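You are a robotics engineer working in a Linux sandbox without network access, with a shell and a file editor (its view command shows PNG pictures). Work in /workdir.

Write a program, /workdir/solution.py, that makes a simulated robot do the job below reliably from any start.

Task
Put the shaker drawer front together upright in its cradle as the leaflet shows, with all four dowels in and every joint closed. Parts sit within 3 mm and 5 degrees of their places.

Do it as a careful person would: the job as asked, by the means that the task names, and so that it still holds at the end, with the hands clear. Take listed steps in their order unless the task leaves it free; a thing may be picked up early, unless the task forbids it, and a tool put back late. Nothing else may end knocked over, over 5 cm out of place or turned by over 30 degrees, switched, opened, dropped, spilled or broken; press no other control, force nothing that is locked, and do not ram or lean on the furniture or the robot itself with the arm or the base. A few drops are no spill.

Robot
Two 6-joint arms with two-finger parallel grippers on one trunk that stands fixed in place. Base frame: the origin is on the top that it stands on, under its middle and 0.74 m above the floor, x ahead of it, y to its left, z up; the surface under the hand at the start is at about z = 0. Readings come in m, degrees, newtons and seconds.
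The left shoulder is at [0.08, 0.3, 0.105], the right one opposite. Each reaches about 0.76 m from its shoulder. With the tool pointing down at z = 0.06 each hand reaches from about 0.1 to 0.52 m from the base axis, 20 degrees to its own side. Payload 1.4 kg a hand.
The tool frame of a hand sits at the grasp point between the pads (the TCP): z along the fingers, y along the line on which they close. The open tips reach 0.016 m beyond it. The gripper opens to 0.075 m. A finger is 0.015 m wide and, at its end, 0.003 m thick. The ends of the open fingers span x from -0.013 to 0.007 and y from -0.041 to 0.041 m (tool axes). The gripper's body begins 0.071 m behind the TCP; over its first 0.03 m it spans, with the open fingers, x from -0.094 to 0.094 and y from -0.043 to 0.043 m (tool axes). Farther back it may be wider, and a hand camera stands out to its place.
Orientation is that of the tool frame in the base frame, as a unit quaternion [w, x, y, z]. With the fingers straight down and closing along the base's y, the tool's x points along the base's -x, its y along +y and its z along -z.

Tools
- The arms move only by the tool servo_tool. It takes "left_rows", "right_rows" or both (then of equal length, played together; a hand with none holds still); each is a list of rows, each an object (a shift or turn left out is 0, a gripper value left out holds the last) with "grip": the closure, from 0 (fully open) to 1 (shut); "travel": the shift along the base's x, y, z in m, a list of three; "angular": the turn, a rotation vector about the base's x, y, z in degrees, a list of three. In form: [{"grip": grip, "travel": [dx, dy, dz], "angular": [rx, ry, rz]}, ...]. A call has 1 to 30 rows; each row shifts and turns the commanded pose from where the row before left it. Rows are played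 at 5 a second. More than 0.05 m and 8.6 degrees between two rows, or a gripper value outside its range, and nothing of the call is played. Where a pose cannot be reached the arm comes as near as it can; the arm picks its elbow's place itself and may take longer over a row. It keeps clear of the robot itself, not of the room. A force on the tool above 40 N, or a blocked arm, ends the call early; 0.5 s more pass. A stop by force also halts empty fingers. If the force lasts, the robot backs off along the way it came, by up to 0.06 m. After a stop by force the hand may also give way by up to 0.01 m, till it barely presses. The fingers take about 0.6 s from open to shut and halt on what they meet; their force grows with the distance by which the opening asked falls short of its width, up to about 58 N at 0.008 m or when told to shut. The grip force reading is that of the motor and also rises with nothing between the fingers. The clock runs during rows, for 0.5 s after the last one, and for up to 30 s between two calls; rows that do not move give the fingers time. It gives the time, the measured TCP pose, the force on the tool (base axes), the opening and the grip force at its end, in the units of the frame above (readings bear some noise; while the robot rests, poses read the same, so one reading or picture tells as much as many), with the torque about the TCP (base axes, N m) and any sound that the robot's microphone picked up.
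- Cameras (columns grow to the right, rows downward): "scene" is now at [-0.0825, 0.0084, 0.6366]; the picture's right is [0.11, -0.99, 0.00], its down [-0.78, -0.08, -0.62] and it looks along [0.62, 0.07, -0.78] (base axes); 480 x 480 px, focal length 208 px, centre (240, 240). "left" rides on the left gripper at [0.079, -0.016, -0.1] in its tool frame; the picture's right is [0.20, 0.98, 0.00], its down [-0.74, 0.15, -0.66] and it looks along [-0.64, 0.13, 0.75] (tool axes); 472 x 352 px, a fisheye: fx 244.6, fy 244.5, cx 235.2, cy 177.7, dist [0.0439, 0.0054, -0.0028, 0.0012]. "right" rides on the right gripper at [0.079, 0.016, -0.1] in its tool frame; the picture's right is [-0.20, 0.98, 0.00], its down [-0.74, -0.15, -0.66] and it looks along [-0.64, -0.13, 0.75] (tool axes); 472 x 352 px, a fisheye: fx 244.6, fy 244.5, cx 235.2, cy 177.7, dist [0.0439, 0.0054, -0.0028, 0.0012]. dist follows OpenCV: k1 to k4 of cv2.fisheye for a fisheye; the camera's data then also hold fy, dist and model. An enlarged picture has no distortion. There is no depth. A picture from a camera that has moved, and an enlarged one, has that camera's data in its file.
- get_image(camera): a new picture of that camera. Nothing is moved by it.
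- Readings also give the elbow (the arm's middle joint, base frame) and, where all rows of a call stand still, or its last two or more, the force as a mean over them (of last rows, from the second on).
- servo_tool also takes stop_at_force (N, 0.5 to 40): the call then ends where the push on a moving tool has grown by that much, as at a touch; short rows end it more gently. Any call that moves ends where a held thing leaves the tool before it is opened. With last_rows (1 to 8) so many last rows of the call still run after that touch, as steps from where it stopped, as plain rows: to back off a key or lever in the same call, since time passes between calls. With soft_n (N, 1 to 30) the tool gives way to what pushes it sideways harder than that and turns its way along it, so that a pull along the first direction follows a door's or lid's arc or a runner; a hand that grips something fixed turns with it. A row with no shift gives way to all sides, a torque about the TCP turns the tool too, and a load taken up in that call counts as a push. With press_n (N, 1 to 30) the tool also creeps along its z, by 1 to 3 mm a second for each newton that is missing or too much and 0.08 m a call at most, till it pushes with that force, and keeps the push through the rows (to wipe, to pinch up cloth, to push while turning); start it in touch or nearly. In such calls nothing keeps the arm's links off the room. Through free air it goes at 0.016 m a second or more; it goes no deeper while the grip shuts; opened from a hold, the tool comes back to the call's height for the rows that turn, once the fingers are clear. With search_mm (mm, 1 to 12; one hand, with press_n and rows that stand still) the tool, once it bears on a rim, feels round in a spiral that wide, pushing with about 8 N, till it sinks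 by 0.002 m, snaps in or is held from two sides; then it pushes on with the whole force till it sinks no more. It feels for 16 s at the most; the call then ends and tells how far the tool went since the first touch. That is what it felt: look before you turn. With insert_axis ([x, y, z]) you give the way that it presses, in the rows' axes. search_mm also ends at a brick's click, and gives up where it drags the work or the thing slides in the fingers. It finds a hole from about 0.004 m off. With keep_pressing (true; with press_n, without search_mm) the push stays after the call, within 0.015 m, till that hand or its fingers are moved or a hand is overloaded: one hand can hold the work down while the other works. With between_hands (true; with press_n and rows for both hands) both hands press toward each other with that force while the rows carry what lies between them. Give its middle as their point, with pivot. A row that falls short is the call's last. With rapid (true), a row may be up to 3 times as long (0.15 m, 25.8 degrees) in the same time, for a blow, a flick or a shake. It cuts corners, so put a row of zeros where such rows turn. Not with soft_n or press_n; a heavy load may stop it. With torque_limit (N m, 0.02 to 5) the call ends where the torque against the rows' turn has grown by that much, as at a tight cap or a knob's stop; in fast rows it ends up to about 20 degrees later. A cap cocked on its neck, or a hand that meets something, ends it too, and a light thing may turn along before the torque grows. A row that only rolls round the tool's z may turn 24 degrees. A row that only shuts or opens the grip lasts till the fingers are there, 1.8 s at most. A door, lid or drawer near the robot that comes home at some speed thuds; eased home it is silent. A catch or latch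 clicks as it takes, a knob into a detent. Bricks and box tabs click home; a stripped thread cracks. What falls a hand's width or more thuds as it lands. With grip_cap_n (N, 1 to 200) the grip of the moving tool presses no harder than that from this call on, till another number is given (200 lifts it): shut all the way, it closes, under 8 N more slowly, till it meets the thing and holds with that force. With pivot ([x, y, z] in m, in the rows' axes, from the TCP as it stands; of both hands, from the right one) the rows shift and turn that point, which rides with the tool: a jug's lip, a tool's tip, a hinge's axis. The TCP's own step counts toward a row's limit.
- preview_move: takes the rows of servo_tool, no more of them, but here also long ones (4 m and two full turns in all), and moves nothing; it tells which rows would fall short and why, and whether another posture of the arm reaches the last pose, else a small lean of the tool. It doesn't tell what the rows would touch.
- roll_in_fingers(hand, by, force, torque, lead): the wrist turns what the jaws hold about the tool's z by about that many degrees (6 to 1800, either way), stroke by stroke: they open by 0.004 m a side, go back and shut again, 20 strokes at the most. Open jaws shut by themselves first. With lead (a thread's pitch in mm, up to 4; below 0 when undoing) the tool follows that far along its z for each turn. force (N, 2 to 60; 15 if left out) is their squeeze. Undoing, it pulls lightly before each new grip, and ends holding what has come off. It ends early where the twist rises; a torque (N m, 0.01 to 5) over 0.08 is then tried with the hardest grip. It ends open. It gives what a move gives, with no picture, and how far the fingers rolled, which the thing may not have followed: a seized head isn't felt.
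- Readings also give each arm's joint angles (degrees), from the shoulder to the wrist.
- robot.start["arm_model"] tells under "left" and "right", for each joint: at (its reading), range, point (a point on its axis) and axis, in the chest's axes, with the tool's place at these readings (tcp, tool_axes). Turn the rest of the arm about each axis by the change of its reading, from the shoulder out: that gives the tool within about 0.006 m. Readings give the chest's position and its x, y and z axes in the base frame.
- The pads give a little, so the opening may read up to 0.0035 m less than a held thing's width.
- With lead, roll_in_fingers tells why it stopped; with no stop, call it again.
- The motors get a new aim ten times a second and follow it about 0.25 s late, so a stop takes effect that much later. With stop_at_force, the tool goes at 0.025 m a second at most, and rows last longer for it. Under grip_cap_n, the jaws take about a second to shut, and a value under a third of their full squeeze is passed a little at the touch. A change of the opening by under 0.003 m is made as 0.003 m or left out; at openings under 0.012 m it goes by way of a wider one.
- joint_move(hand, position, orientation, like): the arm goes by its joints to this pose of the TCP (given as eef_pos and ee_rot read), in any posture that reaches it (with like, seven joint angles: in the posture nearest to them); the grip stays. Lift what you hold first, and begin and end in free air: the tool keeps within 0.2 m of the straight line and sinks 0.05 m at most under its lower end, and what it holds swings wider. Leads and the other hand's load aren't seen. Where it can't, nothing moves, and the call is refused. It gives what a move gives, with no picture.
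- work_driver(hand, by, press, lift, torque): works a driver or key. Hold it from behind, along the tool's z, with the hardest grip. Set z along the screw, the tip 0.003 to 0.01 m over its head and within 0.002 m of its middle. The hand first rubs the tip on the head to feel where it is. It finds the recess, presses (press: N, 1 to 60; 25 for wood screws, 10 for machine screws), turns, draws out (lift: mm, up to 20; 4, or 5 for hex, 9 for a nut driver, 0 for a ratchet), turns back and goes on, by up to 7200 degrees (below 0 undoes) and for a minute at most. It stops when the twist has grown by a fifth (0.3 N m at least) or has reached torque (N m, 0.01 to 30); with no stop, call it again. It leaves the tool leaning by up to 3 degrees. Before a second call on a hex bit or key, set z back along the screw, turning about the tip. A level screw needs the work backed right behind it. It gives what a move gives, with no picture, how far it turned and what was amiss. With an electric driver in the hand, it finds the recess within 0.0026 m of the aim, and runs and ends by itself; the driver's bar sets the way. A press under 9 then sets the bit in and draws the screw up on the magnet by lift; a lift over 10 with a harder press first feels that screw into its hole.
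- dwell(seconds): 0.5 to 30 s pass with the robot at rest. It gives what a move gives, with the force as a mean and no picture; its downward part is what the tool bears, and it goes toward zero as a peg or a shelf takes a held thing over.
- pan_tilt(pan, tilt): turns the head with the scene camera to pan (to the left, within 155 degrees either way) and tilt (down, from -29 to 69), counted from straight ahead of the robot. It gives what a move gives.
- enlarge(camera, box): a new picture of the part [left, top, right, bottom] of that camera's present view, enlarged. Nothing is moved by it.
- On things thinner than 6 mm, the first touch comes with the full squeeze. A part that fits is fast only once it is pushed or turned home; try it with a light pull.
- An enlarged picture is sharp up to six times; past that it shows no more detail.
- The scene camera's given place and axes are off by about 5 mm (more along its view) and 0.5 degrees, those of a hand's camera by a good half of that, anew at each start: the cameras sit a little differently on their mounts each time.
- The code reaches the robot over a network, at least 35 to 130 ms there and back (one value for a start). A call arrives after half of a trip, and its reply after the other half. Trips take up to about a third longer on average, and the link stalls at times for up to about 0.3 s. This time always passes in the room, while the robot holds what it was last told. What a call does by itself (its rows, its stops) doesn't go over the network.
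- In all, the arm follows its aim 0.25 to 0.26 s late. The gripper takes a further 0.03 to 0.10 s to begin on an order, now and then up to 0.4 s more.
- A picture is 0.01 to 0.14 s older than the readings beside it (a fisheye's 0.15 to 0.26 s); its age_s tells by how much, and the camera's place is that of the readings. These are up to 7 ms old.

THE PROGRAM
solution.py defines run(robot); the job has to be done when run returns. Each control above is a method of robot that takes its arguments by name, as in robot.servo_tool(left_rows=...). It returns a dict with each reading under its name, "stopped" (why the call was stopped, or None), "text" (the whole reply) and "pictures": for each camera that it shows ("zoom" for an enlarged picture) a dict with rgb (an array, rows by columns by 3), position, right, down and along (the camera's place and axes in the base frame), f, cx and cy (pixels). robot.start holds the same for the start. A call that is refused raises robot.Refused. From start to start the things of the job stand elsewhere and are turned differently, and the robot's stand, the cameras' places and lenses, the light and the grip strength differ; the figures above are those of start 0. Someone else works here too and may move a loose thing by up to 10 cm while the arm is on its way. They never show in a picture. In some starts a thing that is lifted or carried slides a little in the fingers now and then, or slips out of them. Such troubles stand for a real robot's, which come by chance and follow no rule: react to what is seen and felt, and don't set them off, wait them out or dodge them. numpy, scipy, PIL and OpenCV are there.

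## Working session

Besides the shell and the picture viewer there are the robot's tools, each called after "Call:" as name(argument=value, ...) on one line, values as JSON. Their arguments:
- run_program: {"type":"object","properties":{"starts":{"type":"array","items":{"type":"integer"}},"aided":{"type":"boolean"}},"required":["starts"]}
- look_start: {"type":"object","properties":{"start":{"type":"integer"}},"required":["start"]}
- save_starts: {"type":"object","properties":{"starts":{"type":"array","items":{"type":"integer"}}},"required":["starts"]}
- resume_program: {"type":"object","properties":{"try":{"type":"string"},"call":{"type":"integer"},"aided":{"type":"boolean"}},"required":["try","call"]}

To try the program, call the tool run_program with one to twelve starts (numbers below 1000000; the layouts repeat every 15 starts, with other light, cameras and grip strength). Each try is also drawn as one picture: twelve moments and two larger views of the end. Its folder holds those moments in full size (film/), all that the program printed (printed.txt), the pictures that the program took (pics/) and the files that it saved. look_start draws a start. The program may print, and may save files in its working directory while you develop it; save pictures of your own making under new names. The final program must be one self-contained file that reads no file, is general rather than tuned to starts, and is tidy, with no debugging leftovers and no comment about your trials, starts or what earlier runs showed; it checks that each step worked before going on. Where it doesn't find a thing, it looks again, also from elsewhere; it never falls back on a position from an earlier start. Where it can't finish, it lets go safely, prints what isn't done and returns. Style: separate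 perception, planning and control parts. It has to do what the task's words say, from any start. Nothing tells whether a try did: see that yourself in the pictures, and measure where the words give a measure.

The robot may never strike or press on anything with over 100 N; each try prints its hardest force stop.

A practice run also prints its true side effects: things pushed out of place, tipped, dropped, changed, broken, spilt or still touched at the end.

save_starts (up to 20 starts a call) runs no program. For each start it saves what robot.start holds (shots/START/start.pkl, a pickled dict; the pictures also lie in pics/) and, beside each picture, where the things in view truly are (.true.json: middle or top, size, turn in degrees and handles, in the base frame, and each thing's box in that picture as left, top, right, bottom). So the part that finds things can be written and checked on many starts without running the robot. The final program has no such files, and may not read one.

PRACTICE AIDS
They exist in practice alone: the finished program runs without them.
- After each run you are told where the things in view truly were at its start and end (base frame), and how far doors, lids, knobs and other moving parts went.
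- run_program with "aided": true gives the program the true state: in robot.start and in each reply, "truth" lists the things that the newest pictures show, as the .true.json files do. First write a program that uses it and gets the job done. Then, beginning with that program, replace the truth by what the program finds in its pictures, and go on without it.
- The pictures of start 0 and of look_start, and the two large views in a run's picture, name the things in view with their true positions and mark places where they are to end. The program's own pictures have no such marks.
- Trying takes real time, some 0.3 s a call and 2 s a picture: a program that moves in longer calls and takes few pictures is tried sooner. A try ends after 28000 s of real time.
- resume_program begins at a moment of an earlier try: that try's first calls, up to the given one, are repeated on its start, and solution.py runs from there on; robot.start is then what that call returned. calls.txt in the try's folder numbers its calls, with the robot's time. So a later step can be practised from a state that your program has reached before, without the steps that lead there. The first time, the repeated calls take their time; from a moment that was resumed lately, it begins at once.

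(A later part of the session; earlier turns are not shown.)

```bash
cd /workdir && ls -la . src dev && wc -l src/* dev/*.py && cat src/a_geometry.py
```

```text
.:
total 48
drwxr-xr-x  9 agent agent 4096 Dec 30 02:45 .
drwxr-xr-x 22 root  root  4096 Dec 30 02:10 ..
-rw-r--r--  1 agent agent   58 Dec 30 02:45 .gitignore
drwxr-xr-x  3 agent agent 4096 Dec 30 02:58 dev
-rw-r--r--  1 agent agent  807 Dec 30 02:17 mont.py
drwxr-xr-x  2 agent agent 4096 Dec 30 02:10 pics
drwxr-xr-x 23 agent agent 4096 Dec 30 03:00 runs
drwxr-xr-x 37 agent agent 4096 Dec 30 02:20 shots
-rw-r--r--  1 agent agent 1392 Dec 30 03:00 solution.py
drwxr-xr-x  3 agent agent 4096 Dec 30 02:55 src
drwxr-xr-x  3 agent agent 4096 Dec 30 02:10 start0
drwxr-xr-x  2 agent agent 4096 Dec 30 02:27 view

dev:
total 136
drwxr-xr-x 3 agent agent  4096 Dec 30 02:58 .
drwxr-xr-x 9 agent agent  4096 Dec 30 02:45 ..
drwxr-xr-x 2 agent agent  4096 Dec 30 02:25 __pycache__
-rw-r--r-- 1 agent agent  4488 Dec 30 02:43 a_geometry_old.py
-rw-r--r-- 1 agent agent 11665 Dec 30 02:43 c_edges_old.py
-rw-r--r-- 1 agent agent  2765 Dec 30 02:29 cal1.pkl
-rw-r--r-- 1 agent agent  3517 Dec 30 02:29 cal1.py
-rw-r--r-- 1 agent agent  5306 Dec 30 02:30 cal2.pkl
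-rw-r--r-- 1 agent agent  1353 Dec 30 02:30 cal2.py
-rw-r--r-- 1 agent agent  7987 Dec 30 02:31 cal3.pkl
-rw-r--r-- 1 agent agent  4412 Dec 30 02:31 cal3.py
-rw-r--r-- 1 agent agent  1923 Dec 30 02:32 cal4.py
-rw-r--r-- 1 agent agent  1223 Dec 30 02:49 data.py
-rw-r--r-- 1 agent agent  6202 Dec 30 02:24 ex.py
-rw-r--r-- 1 agent agent  3717 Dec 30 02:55 feas.py
-rw-r--r-- 1 agent agent  1671 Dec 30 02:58 feas2.py
-rw-r--r-- 1 agent agent  1801 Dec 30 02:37 fing.py
-rw-r--r-- 1 agent agent  1104 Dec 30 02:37 fing2.py
-rw-r--r-- 1 agent agent   517 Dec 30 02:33 lg.py
-rw-r--r-- 1 agent agent 15129 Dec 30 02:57 search.pkl
-rw-r--r-- 1 agent agent  2087 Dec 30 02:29 shapes0.py
-rw-r--r-- 1 agent agent   568 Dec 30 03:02 t.py
-rw-r--r-- 1 agent agent  1921 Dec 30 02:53 t_search.py
-rw-r--r-- 1 agent agent   625 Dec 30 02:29 viz.py

src:
total 68
drwxr-xr-x 3 agent agent  4096 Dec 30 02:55 .
drwxr-xr-x 9 agent agent  4096 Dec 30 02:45 ..
drwxr-xr-x 2 agent agent  4096 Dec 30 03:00 __pycache__
-rw-r--r-- 1 agent agent 13041 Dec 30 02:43 a_geometry.py
-rw-r--r-- 1 agent agent 18298 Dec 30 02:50 b_edges.py
-rw-r--r-- 1 agent agent  5960 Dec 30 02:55 c_search.py
-rw-r--r-- 1 agent agent  8197 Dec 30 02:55 d_space.py
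      0 src/__pycache__
    314 src/a_geometry.py
    348 src/b_edges.py
    105 src/c_search.py
    152 src/d_space.py
    144 dev/a_geometry_old.py
    220 dev/c_edges_old.py
     59 dev/cal1.py
     28 dev/cal2.py
     66 dev/cal3.py
     27 dev/cal4.py
     24 dev/data.py
    117 dev/ex.py
     58 dev/feas.py
     31 dev/feas2.py
     29 dev/fing.py
     23 dev/fing2.py
     12 dev/lg.py
     32 dev/shapes0.py
      7 dev/t.py
     24 dev/t_search.py
     13 dev/viz.py
   1833 totalwc: src/__pycache__: Is a directory
```

```bash
cd /workdir && cat src/b_edges.py
```

```text
from a_geometry import *
# ======================================================================================
# Perception: pictures, and fitting the drawings to the edges in them
# ======================================================================================

# A tint is log red/green, log blue/green and, with little weight, log brightness. These are the
# tints of each material's upright and level faces, less that of the table.
TINTS = {"table": ((0.0, 0.0, -0.08), (0.0, 0.0, 0.0)),
         "wood": ((0.28, -0.17, 0.0), (0.21, -0.05, 0.12)),
         "brown": ((0.38, -0.18, -0.14), (0.38, -0.13, -0.03)),
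         "dowel": ((0.49, -0.36, -0.06), (0.42, -0.27, 0.08)),
         "panel": ((0.18, 0.06, -0.04), (0.17, 0.06, 0.05)),
         "paper": ((0.16, 0.06, 0.06), (0.16, 0.06, 0.11)),
         "robot": ((0.17, 0.08, -0.2), (0.17, 0.08, -0.15))}
MATERIALS = list(TINTS)
TINT_TABLE = np.array(list(TINTS.values()))
CLEAR_CUT = 0.09  # the least change of tint by which an edge is known from a shadow
TABLE, ROBOT = MATERIALS.index("table"), MATERIALS.index("robot")


class Frame:
    """A pose that a fit may change."""

    def __init__(self, T):
        self.T = np.array(T)


class Body:
    """A shape that rides on a frame."""

    def __init__(self, name, shape, frame, offset=None):
        self.name, self.shape, self.frame = name, shape, frame
        self.offset = np.eye(4) if offset is None else offset

    @property
    def T(self):
        return self.frame.T @ self.offset


class Picture:
    """An image with its lens model; `frame` is the pose of the camera that took it."""

    def __init__(self, data, frame=None):
        self.rgb = np.asarray(data["rgb"])
        self.height, self.width = self.rgb.shape[:2]
        self.focal = np.array([data["f"], data.get("fy", data["f"])], float)
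        self.fisheye = np.array(data["dist"], float) if data.get("model") == "fisheye" else None
        self.centre = np.array([data["cx"], data["cy"]], float)
        axes = np.array([data["right"], data["down"], data["along"]], float).T
        self.given = pose(Rotation.from_matrix(axes).as_matrix(), data["position"])
        self.frame = frame or Frame(self.given)
        self._smoothed = {}

    def _bend(self, angle):
        return angle * np.polyval(np.r_[self.fisheye[::-1], 1.0], angle ** 2)

    def pixels(self, local):
        """Pixel coordinates of points in the camera's own axes."""
        if self.fisheye is None:
            return self.centre + self.focal * local[..., :2] / np.maximum(local[..., 2:], 1e-4)
        across = np.maximum(np.linalg.norm(local[..., :2], axis=-1, keepdims=True), 1e-9)
        return self.centre + self.focal * local[..., :2] / across * self._bend(np.arctan2(across, local[..., 2:]))

    def project(self, points):
        return self.pixels(transform(inverse(self.frame.T), points))

    def rays(self, pixels):
        """Unit directions, in the world's axes, that the pixels look along."""
        xy = (pixels - self.centre) / self.focal
        if self.fisheye is None:
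            local = unit(np.c_[xy, np.ones(len(xy))])
        else:
            bent = np.maximum(np.linalg.norm(xy, axis=1, keepdims=True), 1e-9)
            angle = bent.copy()
            for _ in range(6):
                angle *= bent / self._bend(angle)
            local = np.c_[xy / bent * np.sin(angle), np.cos(angle)]
        return local @ self.frame.T[:3, :3].T

    def contains(self, pixels, border=0.0):
        return np.all((pixels > border) & (pixels < np.array([self.width, self.height]) - border), axis=-1)

    def colours(self, pixels, blur=0.7):
        """Smoothed colour at the pixels (any leading shape)."""
        if blur not in self._smoothed:
            self._smoothed[blur] = cv2.GaussianBlur(self.rgb.astype(np.float32), (0, 0), blur)
        at = (pixels - 0.5).astype(np.float32)
        at = at.reshape(len(at), -1, 2)
        found = cv2.remap(self._smoothed[blur], at[..., 0], at[..., 1], cv2.INTER_CUBIC,
                          borderMode=cv2.BORDER_REPLICATE)
        return np.maximum(found, 0).reshape(pixels.shape[:-1] + (3,))


def tint_of(colours):
    logs = np.log(colours + 6.0)
    return np.stack([logs[..., 0] - logs[..., 1], logs[..., 2] - logs[..., 1], 0.2 * logs[..., 1]], -1)


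def cast(origin, directions, bodies):
    """What each ray meets first: distance, material, surface normal and index of the body."""
    count = len(directions)
    distance = np.where(directions[:, 2] < -1e-3, -origin[2] / np.minimum(directions[:, 2], -1e-3), 9.0)
    material, owner = np.full(count, TABLE), np.full(count, -1)
    normal = np.tile(UP, (count, 1))
    for index, body in enumerate(bodies):
        T = body.T
        start, along = transform(inverse(T), origin), directions @ T[:3, :3]
        for solid in body.shape.solids:
            to_centre = solid.centre - start
            near = np.flatnonzero(to_centre @ to_centre - (along @ to_centre) ** 2 < solid.radius ** 2)
            if not len(near):
                continue
            slope = along[near] @ solid.planes[:, :3].T
            slope[np.abs(slope) < 1e-12] = 1e-12
            reach = -(solid.planes[:, :3] @ start + solid.planes[:, 3]) / slope
            entering = np.where(slope < 0, reach, -np.inf)
            face, enter = entering.argmax(1), entering.max(1)
            hit = (enter < np.where(slope > 0, reach, np.inf).min(1)) & (enter > 0) & (enter < distance[near])
            rays = near[hit]
            distance[rays], material[rays], owner[rays] = enter[hit], MATERIALS.index(solid.material), index
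            normal[rays] = solid.planes[face[hit], :3] @ T[:3, :3].T
    return distance, material, normal, owner


class Outline:
    """Points on those edges of a body that a picture should show, and the change of tint across each."""

    def __init__(self, picture, body, scene, spacing=7.0, gap=2.5):
        self.picture, self.body = picture, body
        eye = picture.frame.T[:3, 3]
        points, tangents, edge, share = self._spread(body.shape, transform(inverse(body.T), eye), spacing)
        self.points, self.tangents, self.edge, self.share = points, tangents, edge, share
        self.contrast, self.trust = np.zeros((len(points), 3)), np.ones(len(points))
        pixels, normals = self.in_picture()
        inside = picture.contains(pixels, 4.0) & (self.local()[:, 2] > 0.02)
        self._keep(inside)
        pixels, normals = pixels[inside], normals[inside]
        if not len(pixels):
            return
        offsets = np.array([-gap, -0.3, 0.0, 0.3, gap])
        probes = pixels[:, None] + offsets[:, None] * normals[:, None]
        rays = picture.rays(probes.reshape(-1, 2))
        distance, material, surface, _ = (a.reshape((len(pixels), 5) + a.shape[1:]) for a in cast(eye, rays, scene))
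        hits = rays.reshape(-1, 5, 3) * distance[..., None]

        def same_face(i, j):
            return ((material[:, i] == material[:, j]) & ((surface[:, i] * surface[:, j]).sum(1) > 0.9)
                    & (np.abs(((hits[:, i] - hits[:, j]) * surface[:, i]).sum(1)) < 0.5 * MM))

        seen = distance[:, 2] > np.linalg.norm(self.local(), axis=1) - 0.3 * MM
        distinct = ~same_face(1, 3) | body.shape.is_rim[self.edge]
        is_round = material == MATERIALS.index("dowel")
        alone = ((same_face(0, 1) | is_round[:, :2].all(1)) & (same_face(3, 4) | is_round[:, 3:].all(1)))
        boundary = (material[:, 1] != material[:, 3]) & (material[:, 0] == material[:, 1]) & (material[:, 3] == material[:, 4])
        tints = TINT_TABLE[material, (surface[..., 2] > 0.6).astype(int)]
        self.contrast = (tints[:, 3] - tints[:, 1]) * (material[:, 3] != material[:, 1])[:, None]
        self.trust = np.where(alone, 1.0, 0.15)
        unscreened = (material != ROBOT).all(1) | ((body.shape.material == "robot") & boundary)
        self._keep(seen & distinct & (alone | boundary) & unscreened)

    def _spread(self, shape, eye, spacing):
        ends, normals = shape.edges, shape.edge_normals
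        facing = np.einsum("ekj,ej->ek", normals, eye - ends.mean(1)) > 0
        sharp = (normals[:, 0] * normals[:, 1]).sum(1) < 0.82
        wanted = np.where(shape.is_rim, facing[:, 0], (facing[:, 0] != facing[:, 1]) | (facing.all(1) & sharp))
        edge = np.flatnonzero(wanted)
        a, b = ends[edge, 0], ends[edge, 1]
        span = np.arccos(np.clip((unit(a - eye) * unit(b - eye)).sum(1), -1, 1)) * self.picture.focal[0]
        counts = np.where(span > 1.0, np.clip(np.maximum(span / spacing, np.minimum(span / 3, 4)), 1, 300), 0).astype(int)
        share = np.concatenate([(np.arange(n) + 0.5) / n for n in counts] + [[]])
        edge = np.repeat(edge, counts)
        a, b = ends[edge, 0], ends[edge, 1]
        return a + share[:, None] * (b - a), unit(b - a), edge, share

    def _keep(self, mask):
        for name in ("points", "tangents", "edge", "share", "contrast", "trust"):
            setattr(self, name, getattr(self, name)[mask])

    def local(self):
        return transform(inverse(self.picture.frame.T) @ self.body.T, self.points)

    def in_picture(self):
        """Where the points fall in the picture, and the edge normals there."""
        relative = inverse(self.picture.frame.T) @ self.body.T
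        local = transform(relative, self.points)
        pixels = self.picture.pixels(local)
        along = self.picture.pixels(local + 1e-4 * self.tangents @ relative[:3, :3].T) - pixels
        return pixels, unit(np.c_[-along[:, 1], along[:, 0]] + 1e-12)

    def match(self, reach):
        """Looks across each point, up to `reach` pixels away, for the edge that it stands for."""
        pixels, normals = self.in_picture()
        self.normals, self.found, self.weight = normals, pixels, np.zeros(len(pixels))
        if not len(pixels):
            return
        stride, blur = (0.5, 0.6) if reach < 7 else (1.0, 1.2)
        offsets = np.arange(-math.ceil(reach / stride) - 3, math.ceil(reach / stride) + 4) * stride
        sideways = np.c_[normals[:, 1], -normals[:, 0]][:, None] * 1.5
        line = pixels[:, None] + offsets[:, None] * normals[:, None]
        profile = sum(self.picture.colours(line + k * sideways, blur) for k in (-1, 0, 1)) / 3
        before, after = profile[:, :-4], profile[:, 4:]
        offsets = offsets[2:-2]
        strength = np.linalg.norm(after - before, axis=2)
        size = np.linalg.norm(self.contrast, axis=1, keepdims=True)
        agreement = ((tint_of(after) - tint_of(before)) * self.contrast[:, None]).sum(2) / np.maximum(size, CLEAR_CUT) ** 2
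        relative = strength / (np.linalg.norm(after + before, axis=2) / 2 + 40)
        merit = np.where(size > CLEAR_CUT, np.clip(agreement / 0.35, 0, 1), 0.6 * np.clip(relative / 0.09, 0, 1) * (reach < 7))
        peak = np.zeros_like(strength, bool)
        peak[:, 1:-1] = (strength[:, 1:-1] >= strength[:, :-2]) & (strength[:, 1:-1] > strength[:, 2:])
        merit = merit * peak * (relative > 0.025) * self.picture.contains(line[:, 2:-2], 1.5)
        best = (merit * np.sqrt(relative) * np.exp(-0.5 * (offsets / (0.7 * reach)) ** 2))[:, 1:-1].argmax(1) + 1
        rows = np.arange(len(pixels))
        left, middle, right = (strength[rows, best + k] for k in (-1, 0, 1))
        vertex = np.clip(0.5 * (left - right) / np.minimum(left - 2 * middle + right, -1e-6), -0.5, 0.5)
        self.found = pixels + (offsets[best] + vertex * stride)[:, None] * normals
        self.weight = np.where(merit[rows, best] > 0.25, merit[rows, best], 0.0) * (self.trust if reach < 7 else 1.0)

    def misses(self):
        return ((self.picture.pixels(self.local()) - self.found) * self.normals).sum(1)

    def slopes(self):
        """How the misses change with a step of the camera's frame and of the body's frame."""
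        local = self.local()
        base = self.picture.pixels(local)
        gradient = np.stack([((self.picture.pixels(local + 1e-6 * axis) - base) * self.normals).sum(1) / 1e-6
                             for axis in np.eye(3)], 1)
        in_frame = gradient @ (inverse(self.picture.frame.T) @ self.body.frame.T)[:3, :3]
        on_frame = transform(self.body.offset, self.points)
        return -np.c_[gradient, np.cross(local, gradient)], np.c_[in_frame, np.cross(on_frame, in_frame)]

    def variances(self):
        """Variance of each miss. The points of one edge share the drawing's error, so they count less."""
        fellows = np.bincount(self.edge)[self.edge]
        drawing = 0.1 * MM * self.picture.focal[0] / np.linalg.norm(self.local(), axis=1)
        return 0.4 ** 2 + 0.5 * fellows * (0.25 ** 2 + drawing ** 2)

    def hits(self):
        """Which points have an edge of the picture right under them."""
        return (self.weight > 0) & (np.abs(self.misses()) < 1.2)


def spread(shifts, turns):
    """Covariance of a pose from standard deviations in mm and degrees, along and about its own axes."""
    return np.diag(np.r_[np.broadcast_to(shifts, 3) * MM, np.broadcast_to(turns, 3) * DEG] ** 2)


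def carried(T):
    """Matrix that turns a step of one frame into the step of a frame that rides on it at T."""
    Rt = T[:3, :3].T
    return np.block([[Rt, Rt @ np.cross(np.eye(3), T[:3, 3]).T], [np.zeros((3, 3)), Rt]])


class Tie:
    """The belief that a frame stands at `expected`, in the axes of the frame `base` or of the world."""

    def __init__(self, frame, covariance, base=None, expected=None):
        self.frame, self.base, self.information = frame, base, np.linalg.inv(covariance)
        self.expected = self.actual() if expected is None else expected

    def actual(self):
        return self.frame.T if self.base is None else inverse(self.base.T) @ self.frame.T


class Fit:
    """Moves the tied frames until the outlines of the bodies lie on the edges in the pictures."""

    def __init__(self, views, scene, ties):
        self.views, self.scene, self.ties = views, scene, ties
        self.frames = list(dict.fromkeys(tie.frame for tie in ties))
        self.outlines, self.information = [], None

    def run(self, reaches=(14, 8, 5, 3, 2)):
        for reach in reaches:
            outlines = (Outline(picture, body, self.scene) for picture, bodies in self.views for body in bodies)
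            self.outlines = [outline for outline in outlines if len(outline.points)]
            for outline in self.outlines:
                outline.match(reach)
            for _ in range(3):
                self._improve(max(reach / 2.5, 0.8))
        return self

    def _columns(self, count, *slopes):
        J = np.zeros((count, 6 * len(self.frames)))
        for frame, slope in slopes:
            if frame in self.frames:
                first = 6 * self.frames.index(frame)
                J[:, first:first + 6] += slope
        return J

    def _improve(self, tolerance):
        H, g = 0.0, 0.0
        for tie in self.ties:
            J = self._columns(6, (tie.frame, np.eye(6)), (tie.base, -carried(tie.actual())))
            H = H + J.T @ tie.information @ J
            g = g - J.T @ tie.information @ step_between(tie.expected, tie.actual())
        for outline in self.outlines:
            misses = outline.misses()
            weight = outline.weight / (1 + (misses / tolerance) ** 2) ** 2 / outline.variances()
            J = self._columns(len(misses), *zip((outline.picture.frame, outline.body.frame), outline.slopes()))
            H, g = H + J.T @ (J * weight[:, None]), g - J.T @ (weight * misses)
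        self.information = H
        for frame, step in zip(self.frames, np.linalg.solve(H, g).reshape(-1, 6)):
            frame.T = nudged(frame.T, step)

    def covariance(self, frame, base=None):
        """Uncertainty of a frame, in the world or as seen from another frame."""
        relative = frame.T if base is None else inverse(base.T) @ frame.T
        J = self._columns(6, (frame, np.eye(6)), (base, -carried(relative)))
        return J @ np.linalg.solve(self.information, J.T)

    def support(self, body=None, picture=None):
        """The share of the clear-cut edge points that were found, and their number."""
        hits = [o.hits()[np.linalg.norm(o.contrast, axis=1) > CLEAR_CUT] for o in self.outlines
                if body in (None, o.body) and picture in (None, o.picture)]
        hits = np.concatenate(hits + [[]])
        return hits.sum() / (len(hits) + 1), len(hits)


def best_shift(picture, bodies, scene, reach):
    """The bodies' middle in the picture, and the shift in pixels that lays their outlines best on its edges."""
    pixels, normals, contrast = np.zeros((0, 2)), np.zeros((0, 2)), np.zeros((0, 3))
    for outline in (Outline(picture, body, scene) for body in bodies):
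        if len(outline.points):
            clear = np.linalg.norm(outline.contrast, axis=1) > CLEAR_CUT
            pixels, normals, contrast = (np.vstack([old, new[clear]]) for old, new in zip(
                (pixels, normals, contrast), outline.in_picture() + (outline.contrast,)))
    if len(pixels) < 8:
        return picture.centre, np.zeros(2)
    steps = np.arange(-reach, reach + 1, 2.0)
    shifts = np.stack(np.meshgrid(steps, steps), -1).reshape(-1, 2)
    at, across = pixels[:, None] + shifts, 3 * normals[:, None]
    change = tint_of(picture.colours(at + across, 2.0)) - tint_of(picture.colours(at - across, 2.0))
    agreement = (change * contrast[:, None]).sum(2) / (contrast ** 2).sum(1)[:, None]
    merit = (np.clip(agreement, -0.7, 0.7) * picture.contains(at)).mean(0)
    return pixels.mean(0), shifts[(merit - 0.03 * (shifts ** 2).sum(1) / reach ** 2).argmax()]


def mosaic(wide, tiles, scale):
    """One picture, `scale` times the size of the wide one, with the enlarged tiles pasted in."""
    data = dict(wide, f=wide["f"] * scale, cx=wide["cx"] * scale, cy=wide["cy"] * scale)
    data["rgb"] = cv2.resize(np.asarray(wide["rgb"]), None, fx=scale, fy=scale, interpolation=cv2.INTER_CUBIC)
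    for tile in tiles:
        k = data["f"] / tile["f"]
        placing = np.array([[k, 0, data["cx"] - 0.5 - k * (tile["cx"] - 0.5)],
                            [0, k, data["cy"] - 0.5 - k * (tile["cy"] - 0.5)]])
        cv2.warpAffine(np.asarray(tile["rgb"]), placing, data["rgb"].shape[1::-1], data["rgb"], cv2.INTER_LINEAR,
                       cv2.BORDER_TRANSPARENT)
    return data
```

```bash
cd /workdir && cat src/c_search.py src/d_space.py
```

```text
from b_edges import *
# ======================================================================================
# Perception: searching the table for things whose place is not known
# ======================================================================================

WORK_AREA = np.array([[-0.3, -1.1], [0.95, 1.1]])
TINT_SPREAD = np.array([0.04, 0.05, 0.06], np.float32)


def grid_over(area, spacing):
    xs, ys = (np.arange(low, high, spacing) for low, high in area.T)
    return np.stack(np.meshgrid(xs, ys, indexing="ij"), -1)


class TableMap:
    """How likely each pixel of an overview is to show each material, and how far the table reaches."""

    def __init__(self, picture):
        self.picture = picture
        tints = tint_of(cv2.GaussianBlur(picture.rgb.astype(np.float32), (0, 0), 1.0))
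        grid = grid_over(WORK_AREA, 0.01)
        grid = np.dstack([grid, np.zeros(grid.shape[:2])])
        samples = self._lookup(tints, grid[(grid[..., 0] > 0.1) & (np.abs(grid[..., 1]) < 0.5)], np.nan)
        tints -= np.median(samples[samples[:, 0] < np.nanpercentile(samples[:, 0], 20) + 0.06], axis=0)
        distances = np.array([np.min([(((tints - tint) / TINT_SPREAD) ** 2).sum(-1) for tint in pair], axis=0)
                              for pair in TINT_TABLE.astype(np.float32)])
        distances[TABLE] *= 0.4
        likelihood = np.exp(-0.5 * (distances - distances.min(0)))
        self.maps = dict(zip(MATERIALS, likelihood / likelihood.sum(0)))
        self.maps["panel"] = self.maps["paper"] = self.maps["panel"] + self.maps["paper"]
        patches, _ = ndimage.label(ndimage.binary_opening(self.at("table", grid) > 0.5, np.ones((3, 3))))
        top = grid[(patches > 0) & (np.bincount(patches.ravel())[patches] > 60)][:, :2]
        self.table = np.array([top.min(0), top.max(0)])

    def _lookup(self, image, points, outside):
        pixels = self.picture.project(points)
        inside = self.picture.contains(pixels)
        columns, rows = np.moveaxis(np.where(inside[..., None], pixels, 0).astype(int), -1, 0)
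        values = image[rows, columns]
        values[~inside] = outside
        return values

    def at(self, material, points):
        return self._lookup(self.maps[material], points, 0.0)

    def explain(self, shape, T):
        """Takes the pixels of a known thing out of the search."""
        outline = cv2.convexHull((self.picture.project(transform(T, shape.corners)) - 0.5).round().astype(np.int32))
        for material, likelihood in self.maps.items():
            if material != "table":
                cv2.fillConvexPoly(likelihood, outline, 0.0)

    def merits(self, shape, attitude, places):
        """How well the box around a shape matches the picture at each (x, y, yaw), from 0 to 1."""
        middle, half = (shape.low + shape.high) / 2, (shape.high - shape.low) / 2
        signs, faces, lengths = [], [], []
        for axis, a, b in itertools.product(range(3), SIDES, SIDES):
            count = 1 + int(half[axis] / 0.035)
            for along in (np.arange(count) + 0.5) / count * 2 - 1:
                signs.append(np.roll([along, a, b], axis))
                faces.append(((axis + 1) % 3 + 3 * (a > 0), (axis + 2) % 3 + 3 * (b > 0)))
                lengths.append(half[axis] / count)
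        signs, faces = np.array(signs), np.array(faces)
        yaws = about(2, places[:, 2])
        R = yaws @ attitude[:3, :3]
        centres = yaws @ transform(attitude, middle) + places * [1, 1, 0]
        eye = np.einsum("nji,nj->ni", R, self.picture.frame.T[:3, 3] - centres)
        facing = np.c_[eye < -half, eye > half]
        weights = (facing[:, faces[:, 0]] != facing[:, faces[:, 1]]) * lengths

        def seen(material, points):
            return self.at(material, centres[:, None] + points @ R.transpose(0, 2, 1))

        inner, outer = signs * np.maximum(half - 4 * MM, 0.3 * half), signs * (half + 6 * MM)
        rim = seen(shape.material, inner) * (1 - seen(shape.material, outer)) * (0.4 + 0.6 * seen("table", outer))
        filled = seen(shape.material, inner[::3] * 0.5).mean(1)
        return 0.8 * (rim * weights).sum(1) / weights.sum(1) + 0.2 * filled

    def find(self, shape, attitude, contents=(), yaws=(-math.pi, 0.0)):
        """The best pose on the table, and its merit, for a shape that rests in the given attitude.

        `contents` lists what stands in it, as shapes with their poses in the shape's axes."""
        def merits_of(places):
            own = np.concatenate([self.merits(shape, attitude, chunk)
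                                  for chunk in np.array_split(places, len(places) // 4000 + 1)])
            best = np.argsort(-own)[:3000]
            if contents:
                held = np.mean([self.merits(part, attitude @ at, places[best]) for part, at in contents], axis=0)
                return places[best], np.sqrt(own[best] * held)
            return places[best], own[best]

        size = np.linalg.norm(shape.high - shape.low)
        spacing, turn_step = np.clip(size / 25, 3 * MM, 12 * MM), min(0.025 / size, 15 * DEG)
        grid = grid_over(self.table + [[0.03], [-0.03]], spacing).reshape(-1, 2)
        middle = np.c_[grid, np.full(len(grid), transform(attitude, (shape.low + shape.high) / 2)[2])]
        likely = sum(self.at(material, middle) for material in {shape.material, *(p.material for p, _ in contents)})
        grid = grid[likely > 0.4]
        if not len(grid):
            return attitude, 0.0
        places, merits = merits_of(np.vstack([np.c_[grid, np.full(len(grid), yaw)]
                                              for yaw in np.arange(*yaws, turn_step)]))
        steps = np.array(list(itertools.product((-1, 0, 1), repeat=3))) * (spacing, spacing, turn_step)
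        for scale in (0.5, 0.3, 0.15):
            places, merits = merits_of((places[np.argsort(-merits)[:25], None] + scale * steps).reshape(-1, 3))
        return flat_pose(*places[merits.argmax()]) @ attitude, merits.max()
from c_search import *
# ======================================================================================
# Planning: free space and paths through it
# ======================================================================================

PARKED = np.radians([0, -35, 95, 15, 0, 0])
LINKS = [Shape([box((-r, r), (-r, r), (-r, length + r), "robot")]) for r, length in ((42, 264), (38, 252), (45, 74))]
ARM_FOOT = Shape([box((-48, 48), (-48, 48), (0, 140), "robot"), box((-40, 40), (-100, 100), (0, 8), "robot")])
POLE = Shape([box((-25, 25), (-25, 25), (0, 700), "robot"), box((-50, 50), (-50, 50), (0, 60), "robot")])
CAMERA = Shape([box((-15, 15), (-15, 15), (-15, 15), "robot")])
STALK = Shape([box((-15, 70), (-22, 22), (-135, -92), "robot")])
NOTICED = 0.04  # clearances beyond this are all alike


def gripper_bodies(frame, opening, offset):
    """The gripper as bodies on a frame; `offset` is the tool's pose in that frame."""
    return [Body("finger", FINGERS[side], frame, offset @ shift(y=side * opening / 2)) for side in SIDES] + [
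        Body("palm", PALM, frame, offset)]


def link_bodies(chain, q):
    """The links of an arm between its foot and its gripper."""
    pitches = (q[1], q[1] + q[2] - chain.elbow_kink, q[1:4].sum())
    return [Body("link", shape, Frame(pose(about(2, q[0]) @ about(1, pitch), place)))
            for shape, pitch, place in zip(LINKS, pitches, chain.joints_at(q))]


def tool_spheres(opening, camera):
    """Centres and radii of spheres that cover the gripper, in the tool's axes."""
    fingers = np.vstack([FINGERS[side].skin(0.012) + [0, side * opening / 2, 0] for side in SIDES])
    palm = np.array(list(itertools.product((-75, -40, -5), (-28, 0, 28), (-85,)))) * MM
    motor = np.array([(-44, 0, z) for z in (-115, -145)]) * MM
    stalk = np.linspace(motor[1], camera, 6)[2:-1]
    groups = ((fingers, np.clip(-0.08 * fingers[:, 2], 1 * MM, 4 * MM)), (palm, 0.026), (motor, 0.038),
              (stalk, 0.013), (camera[None], 0.022))
    return np.vstack([g for g, _ in groups]), np.concatenate([np.broadcast_to(r, len(g)) for g, r in groups])


class Space:
    """Tells how clear one arm, with its gripper and load, is of the things around it."""

    def __init__(self, chain, spheres, bodies, table):
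        self.chain, self.table = chain, table
        self.centres, self.radii = spheres
        self.bodies = []
        for body in bodies:
            corners = transform(body.T, body.shape.corners)
            boxes = [(s.centre, s.half) for s in body.shape.solids]
            self.bodies.append((corners.min(0), corners.max(0), inverse(body.T), *map(np.array, zip(*boxes))))

    def _gaps(self, centres, radii, table_top=True):
        """The least gap to the things for each row of spheres."""
        gaps = np.minimum(centres[..., 2] - radii, NOTICED) if table_top else np.full(centres.shape[:2], NOTICED)
        beyond = np.maximum(self.table[0, 1] - centres[..., 1], centres[..., 1] - self.table[1, 1])
        gaps = np.minimum(gaps, 0.08 - beyond - radii)
        flat, reach = centres.reshape(-1, 3), np.broadcast_to(radii, gaps.shape).reshape(-1)
        low, high, gaps = flat - (reach + NOTICED)[:, None], flat + (reach + NOTICED)[:, None], gaps.reshape(-1)
        lowest, highest = low.min(0), high.max(0)
        for body_low, body_high, to_body, middles, halves in self.bodies:
            if (lowest < body_high).all() and (highest > body_low).all():
                near = np.flatnonzero((low < body_high).all(1) & (high > body_low).all(1))
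                out = np.abs(transform(to_body, flat[near])[:, None] - middles) - halves
                distance = np.linalg.norm(np.maximum(out, 0), axis=2) + np.minimum(out.max(2), 0)
                gaps[near] = np.minimum(gaps[near], distance.min(1) - reach[near])
        return gaps.reshape(centres.shape[:2]).min(1)

    def clearance(self, q):
        """The least gap in each of the postures q."""
        T, joints = self.chain.forward(q), self.chain.joints_at(q)
        tool = self.centres @ T[:, :3, :3].transpose(0, 2, 1) + T[:, None, :3, 3]
        share = np.linspace(0, 1, 7)[:, None]
        arm = np.concatenate([joints[:, i, None] * (1 - share) + joints[:, i + 1, None] * share for i in (0, 1)], 1)
        outward = (about(2, q[:, 0]) @ about(1, q[:, 1:4].sum(1)))[:, :, 0]
        wrist = np.stack([joints[:, 3], joints[:, 3] - 0.06 * outward], 1)
        foot = np.broadcast_to(self.chain.base * np.array([[1, 1, 0.3], [1, 1, 0.8]]), (len(q), 2, 3))
        own = np.concatenate([foot, arm[:, :11]], 1)
        squares = (tool ** 2).sum(2)[:, :, None] + (own ** 2).sum(2)[:, None] - 2 * tool @ own.transpose(0, 2, 1)
        to_own = (np.sqrt(np.maximum(squares.min(2), 0)) - self.radii).min(1) - 0.048
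        return np.minimum.reduce([to_own, self._gaps(tool, self.radii),
                                  self._gaps(np.concatenate([arm[:, 3:], wrist], 1), 0.045)])


def joint_line(a, b, step=2 * DEG):
    return np.linspace(a, b, 2 + int(np.abs(b - a).max() / step))


class PathFinder:
    """Joint paths that keep a wide berth, except near their ends, where less may be all there is."""

    def __init__(self, space, start, goal, berth):
        self.space, self.chain, self.ends, self.berth = space, space.chain, np.array([start, goal]), berth
        self.end_gaps = np.minimum(space.clearance(self.ends), berth) - 3 * MM
        self.end_margins = np.minimum(self.chain.margin(self.ends), 2 * DEG) - 0.5 * DEG
        self.random = np.random.default_rng(0)

    def is_free(self, a, b):
        q = joint_line(a, b)
        away = np.abs(q[:, None] - self.ends).max(2)
        if (self.chain.margin(q) < self.end_margins.min()).any():
            return False
        wrists = self.chain.joints_at(q)[:, 3] - self.chain.base
        if (wrists[:, 0] * np.cos(q[:, 0]) + wrists[:, 1] * np.sin(q[:, 0]) < 0.06).any():
            return False
        needed = np.minimum((self.end_gaps + 0.05 * away).min(1), self.berth)
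        return all((self.space.clearance(q[part]) >= needed[part]).all()
                   for part in (slice(2, None, 4), slice(None)) if len(q[part]))

    def find(self, tries=400):
        """Grows a tree of postures from either end until they meet. None if they do not."""
        start, goal = self.ends
        if self.is_free(start, goal):
            return [start, goal]
        for via in self._raised_routes():
            route = [start, *via, goal]
            if all(self.is_free(a, b) for a, b in zip(route, route[1:])):
                return self._shortened(route)
        trees = [[(end, None)] for end in self.ends]
        for attempt in range(tries):
            near = self.ends[attempt % 2] + self.random.normal(0, 0.1 + 0.5 * self.random.random(), 6)
            tip = self._grow(trees[attempt % 2], np.clip(near, self.chain.low, self.chain.high), 25 * DEG)
            joined = tip and self._grow(trees[1 - attempt % 2], tip[0], math.inf)
            if joined:
                first, second = (tip, joined) if attempt % 2 == 0 else (joined, tip)
                return self._shortened(self._branch(first)[::-1] + self._branch(second)[1:])
        return None

    def _raised_routes(self):
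        for lift in (10, 20, 35):
            yield [np.clip(q + np.radians([0, -lift, 0, 0, 0, 0]), self.chain.low, self.chain.high) for q in self.ends]

    def _grow(self, tree, toward, stride):
        parent = min(tree, key=lambda node: np.linalg.norm(node[0] - toward))
        q = parent[0] + (toward - parent[0]) * min(1.0, stride / max(np.abs(toward - parent[0]).max(), 1e-9))
        if not self.is_free(parent[0], q):
            return None
        tree.append((q, parent))
        return tree[-1]

    @staticmethod
    def _branch(node):
        postures = []
        while node:
            postures.append(node[0])
            node = node[1]
        return postures

    def _shortened(self, route):
        kept = [0]
        while kept[-1] < len(route) - 1:
            kept.append(next(i for i in range(len(route) - 1, kept[-1], -1)
                             if i == kept[-1] + 1 or self.is_free(route[kept[-1]], route[i])))
        return [route[i] for i in kept]
```

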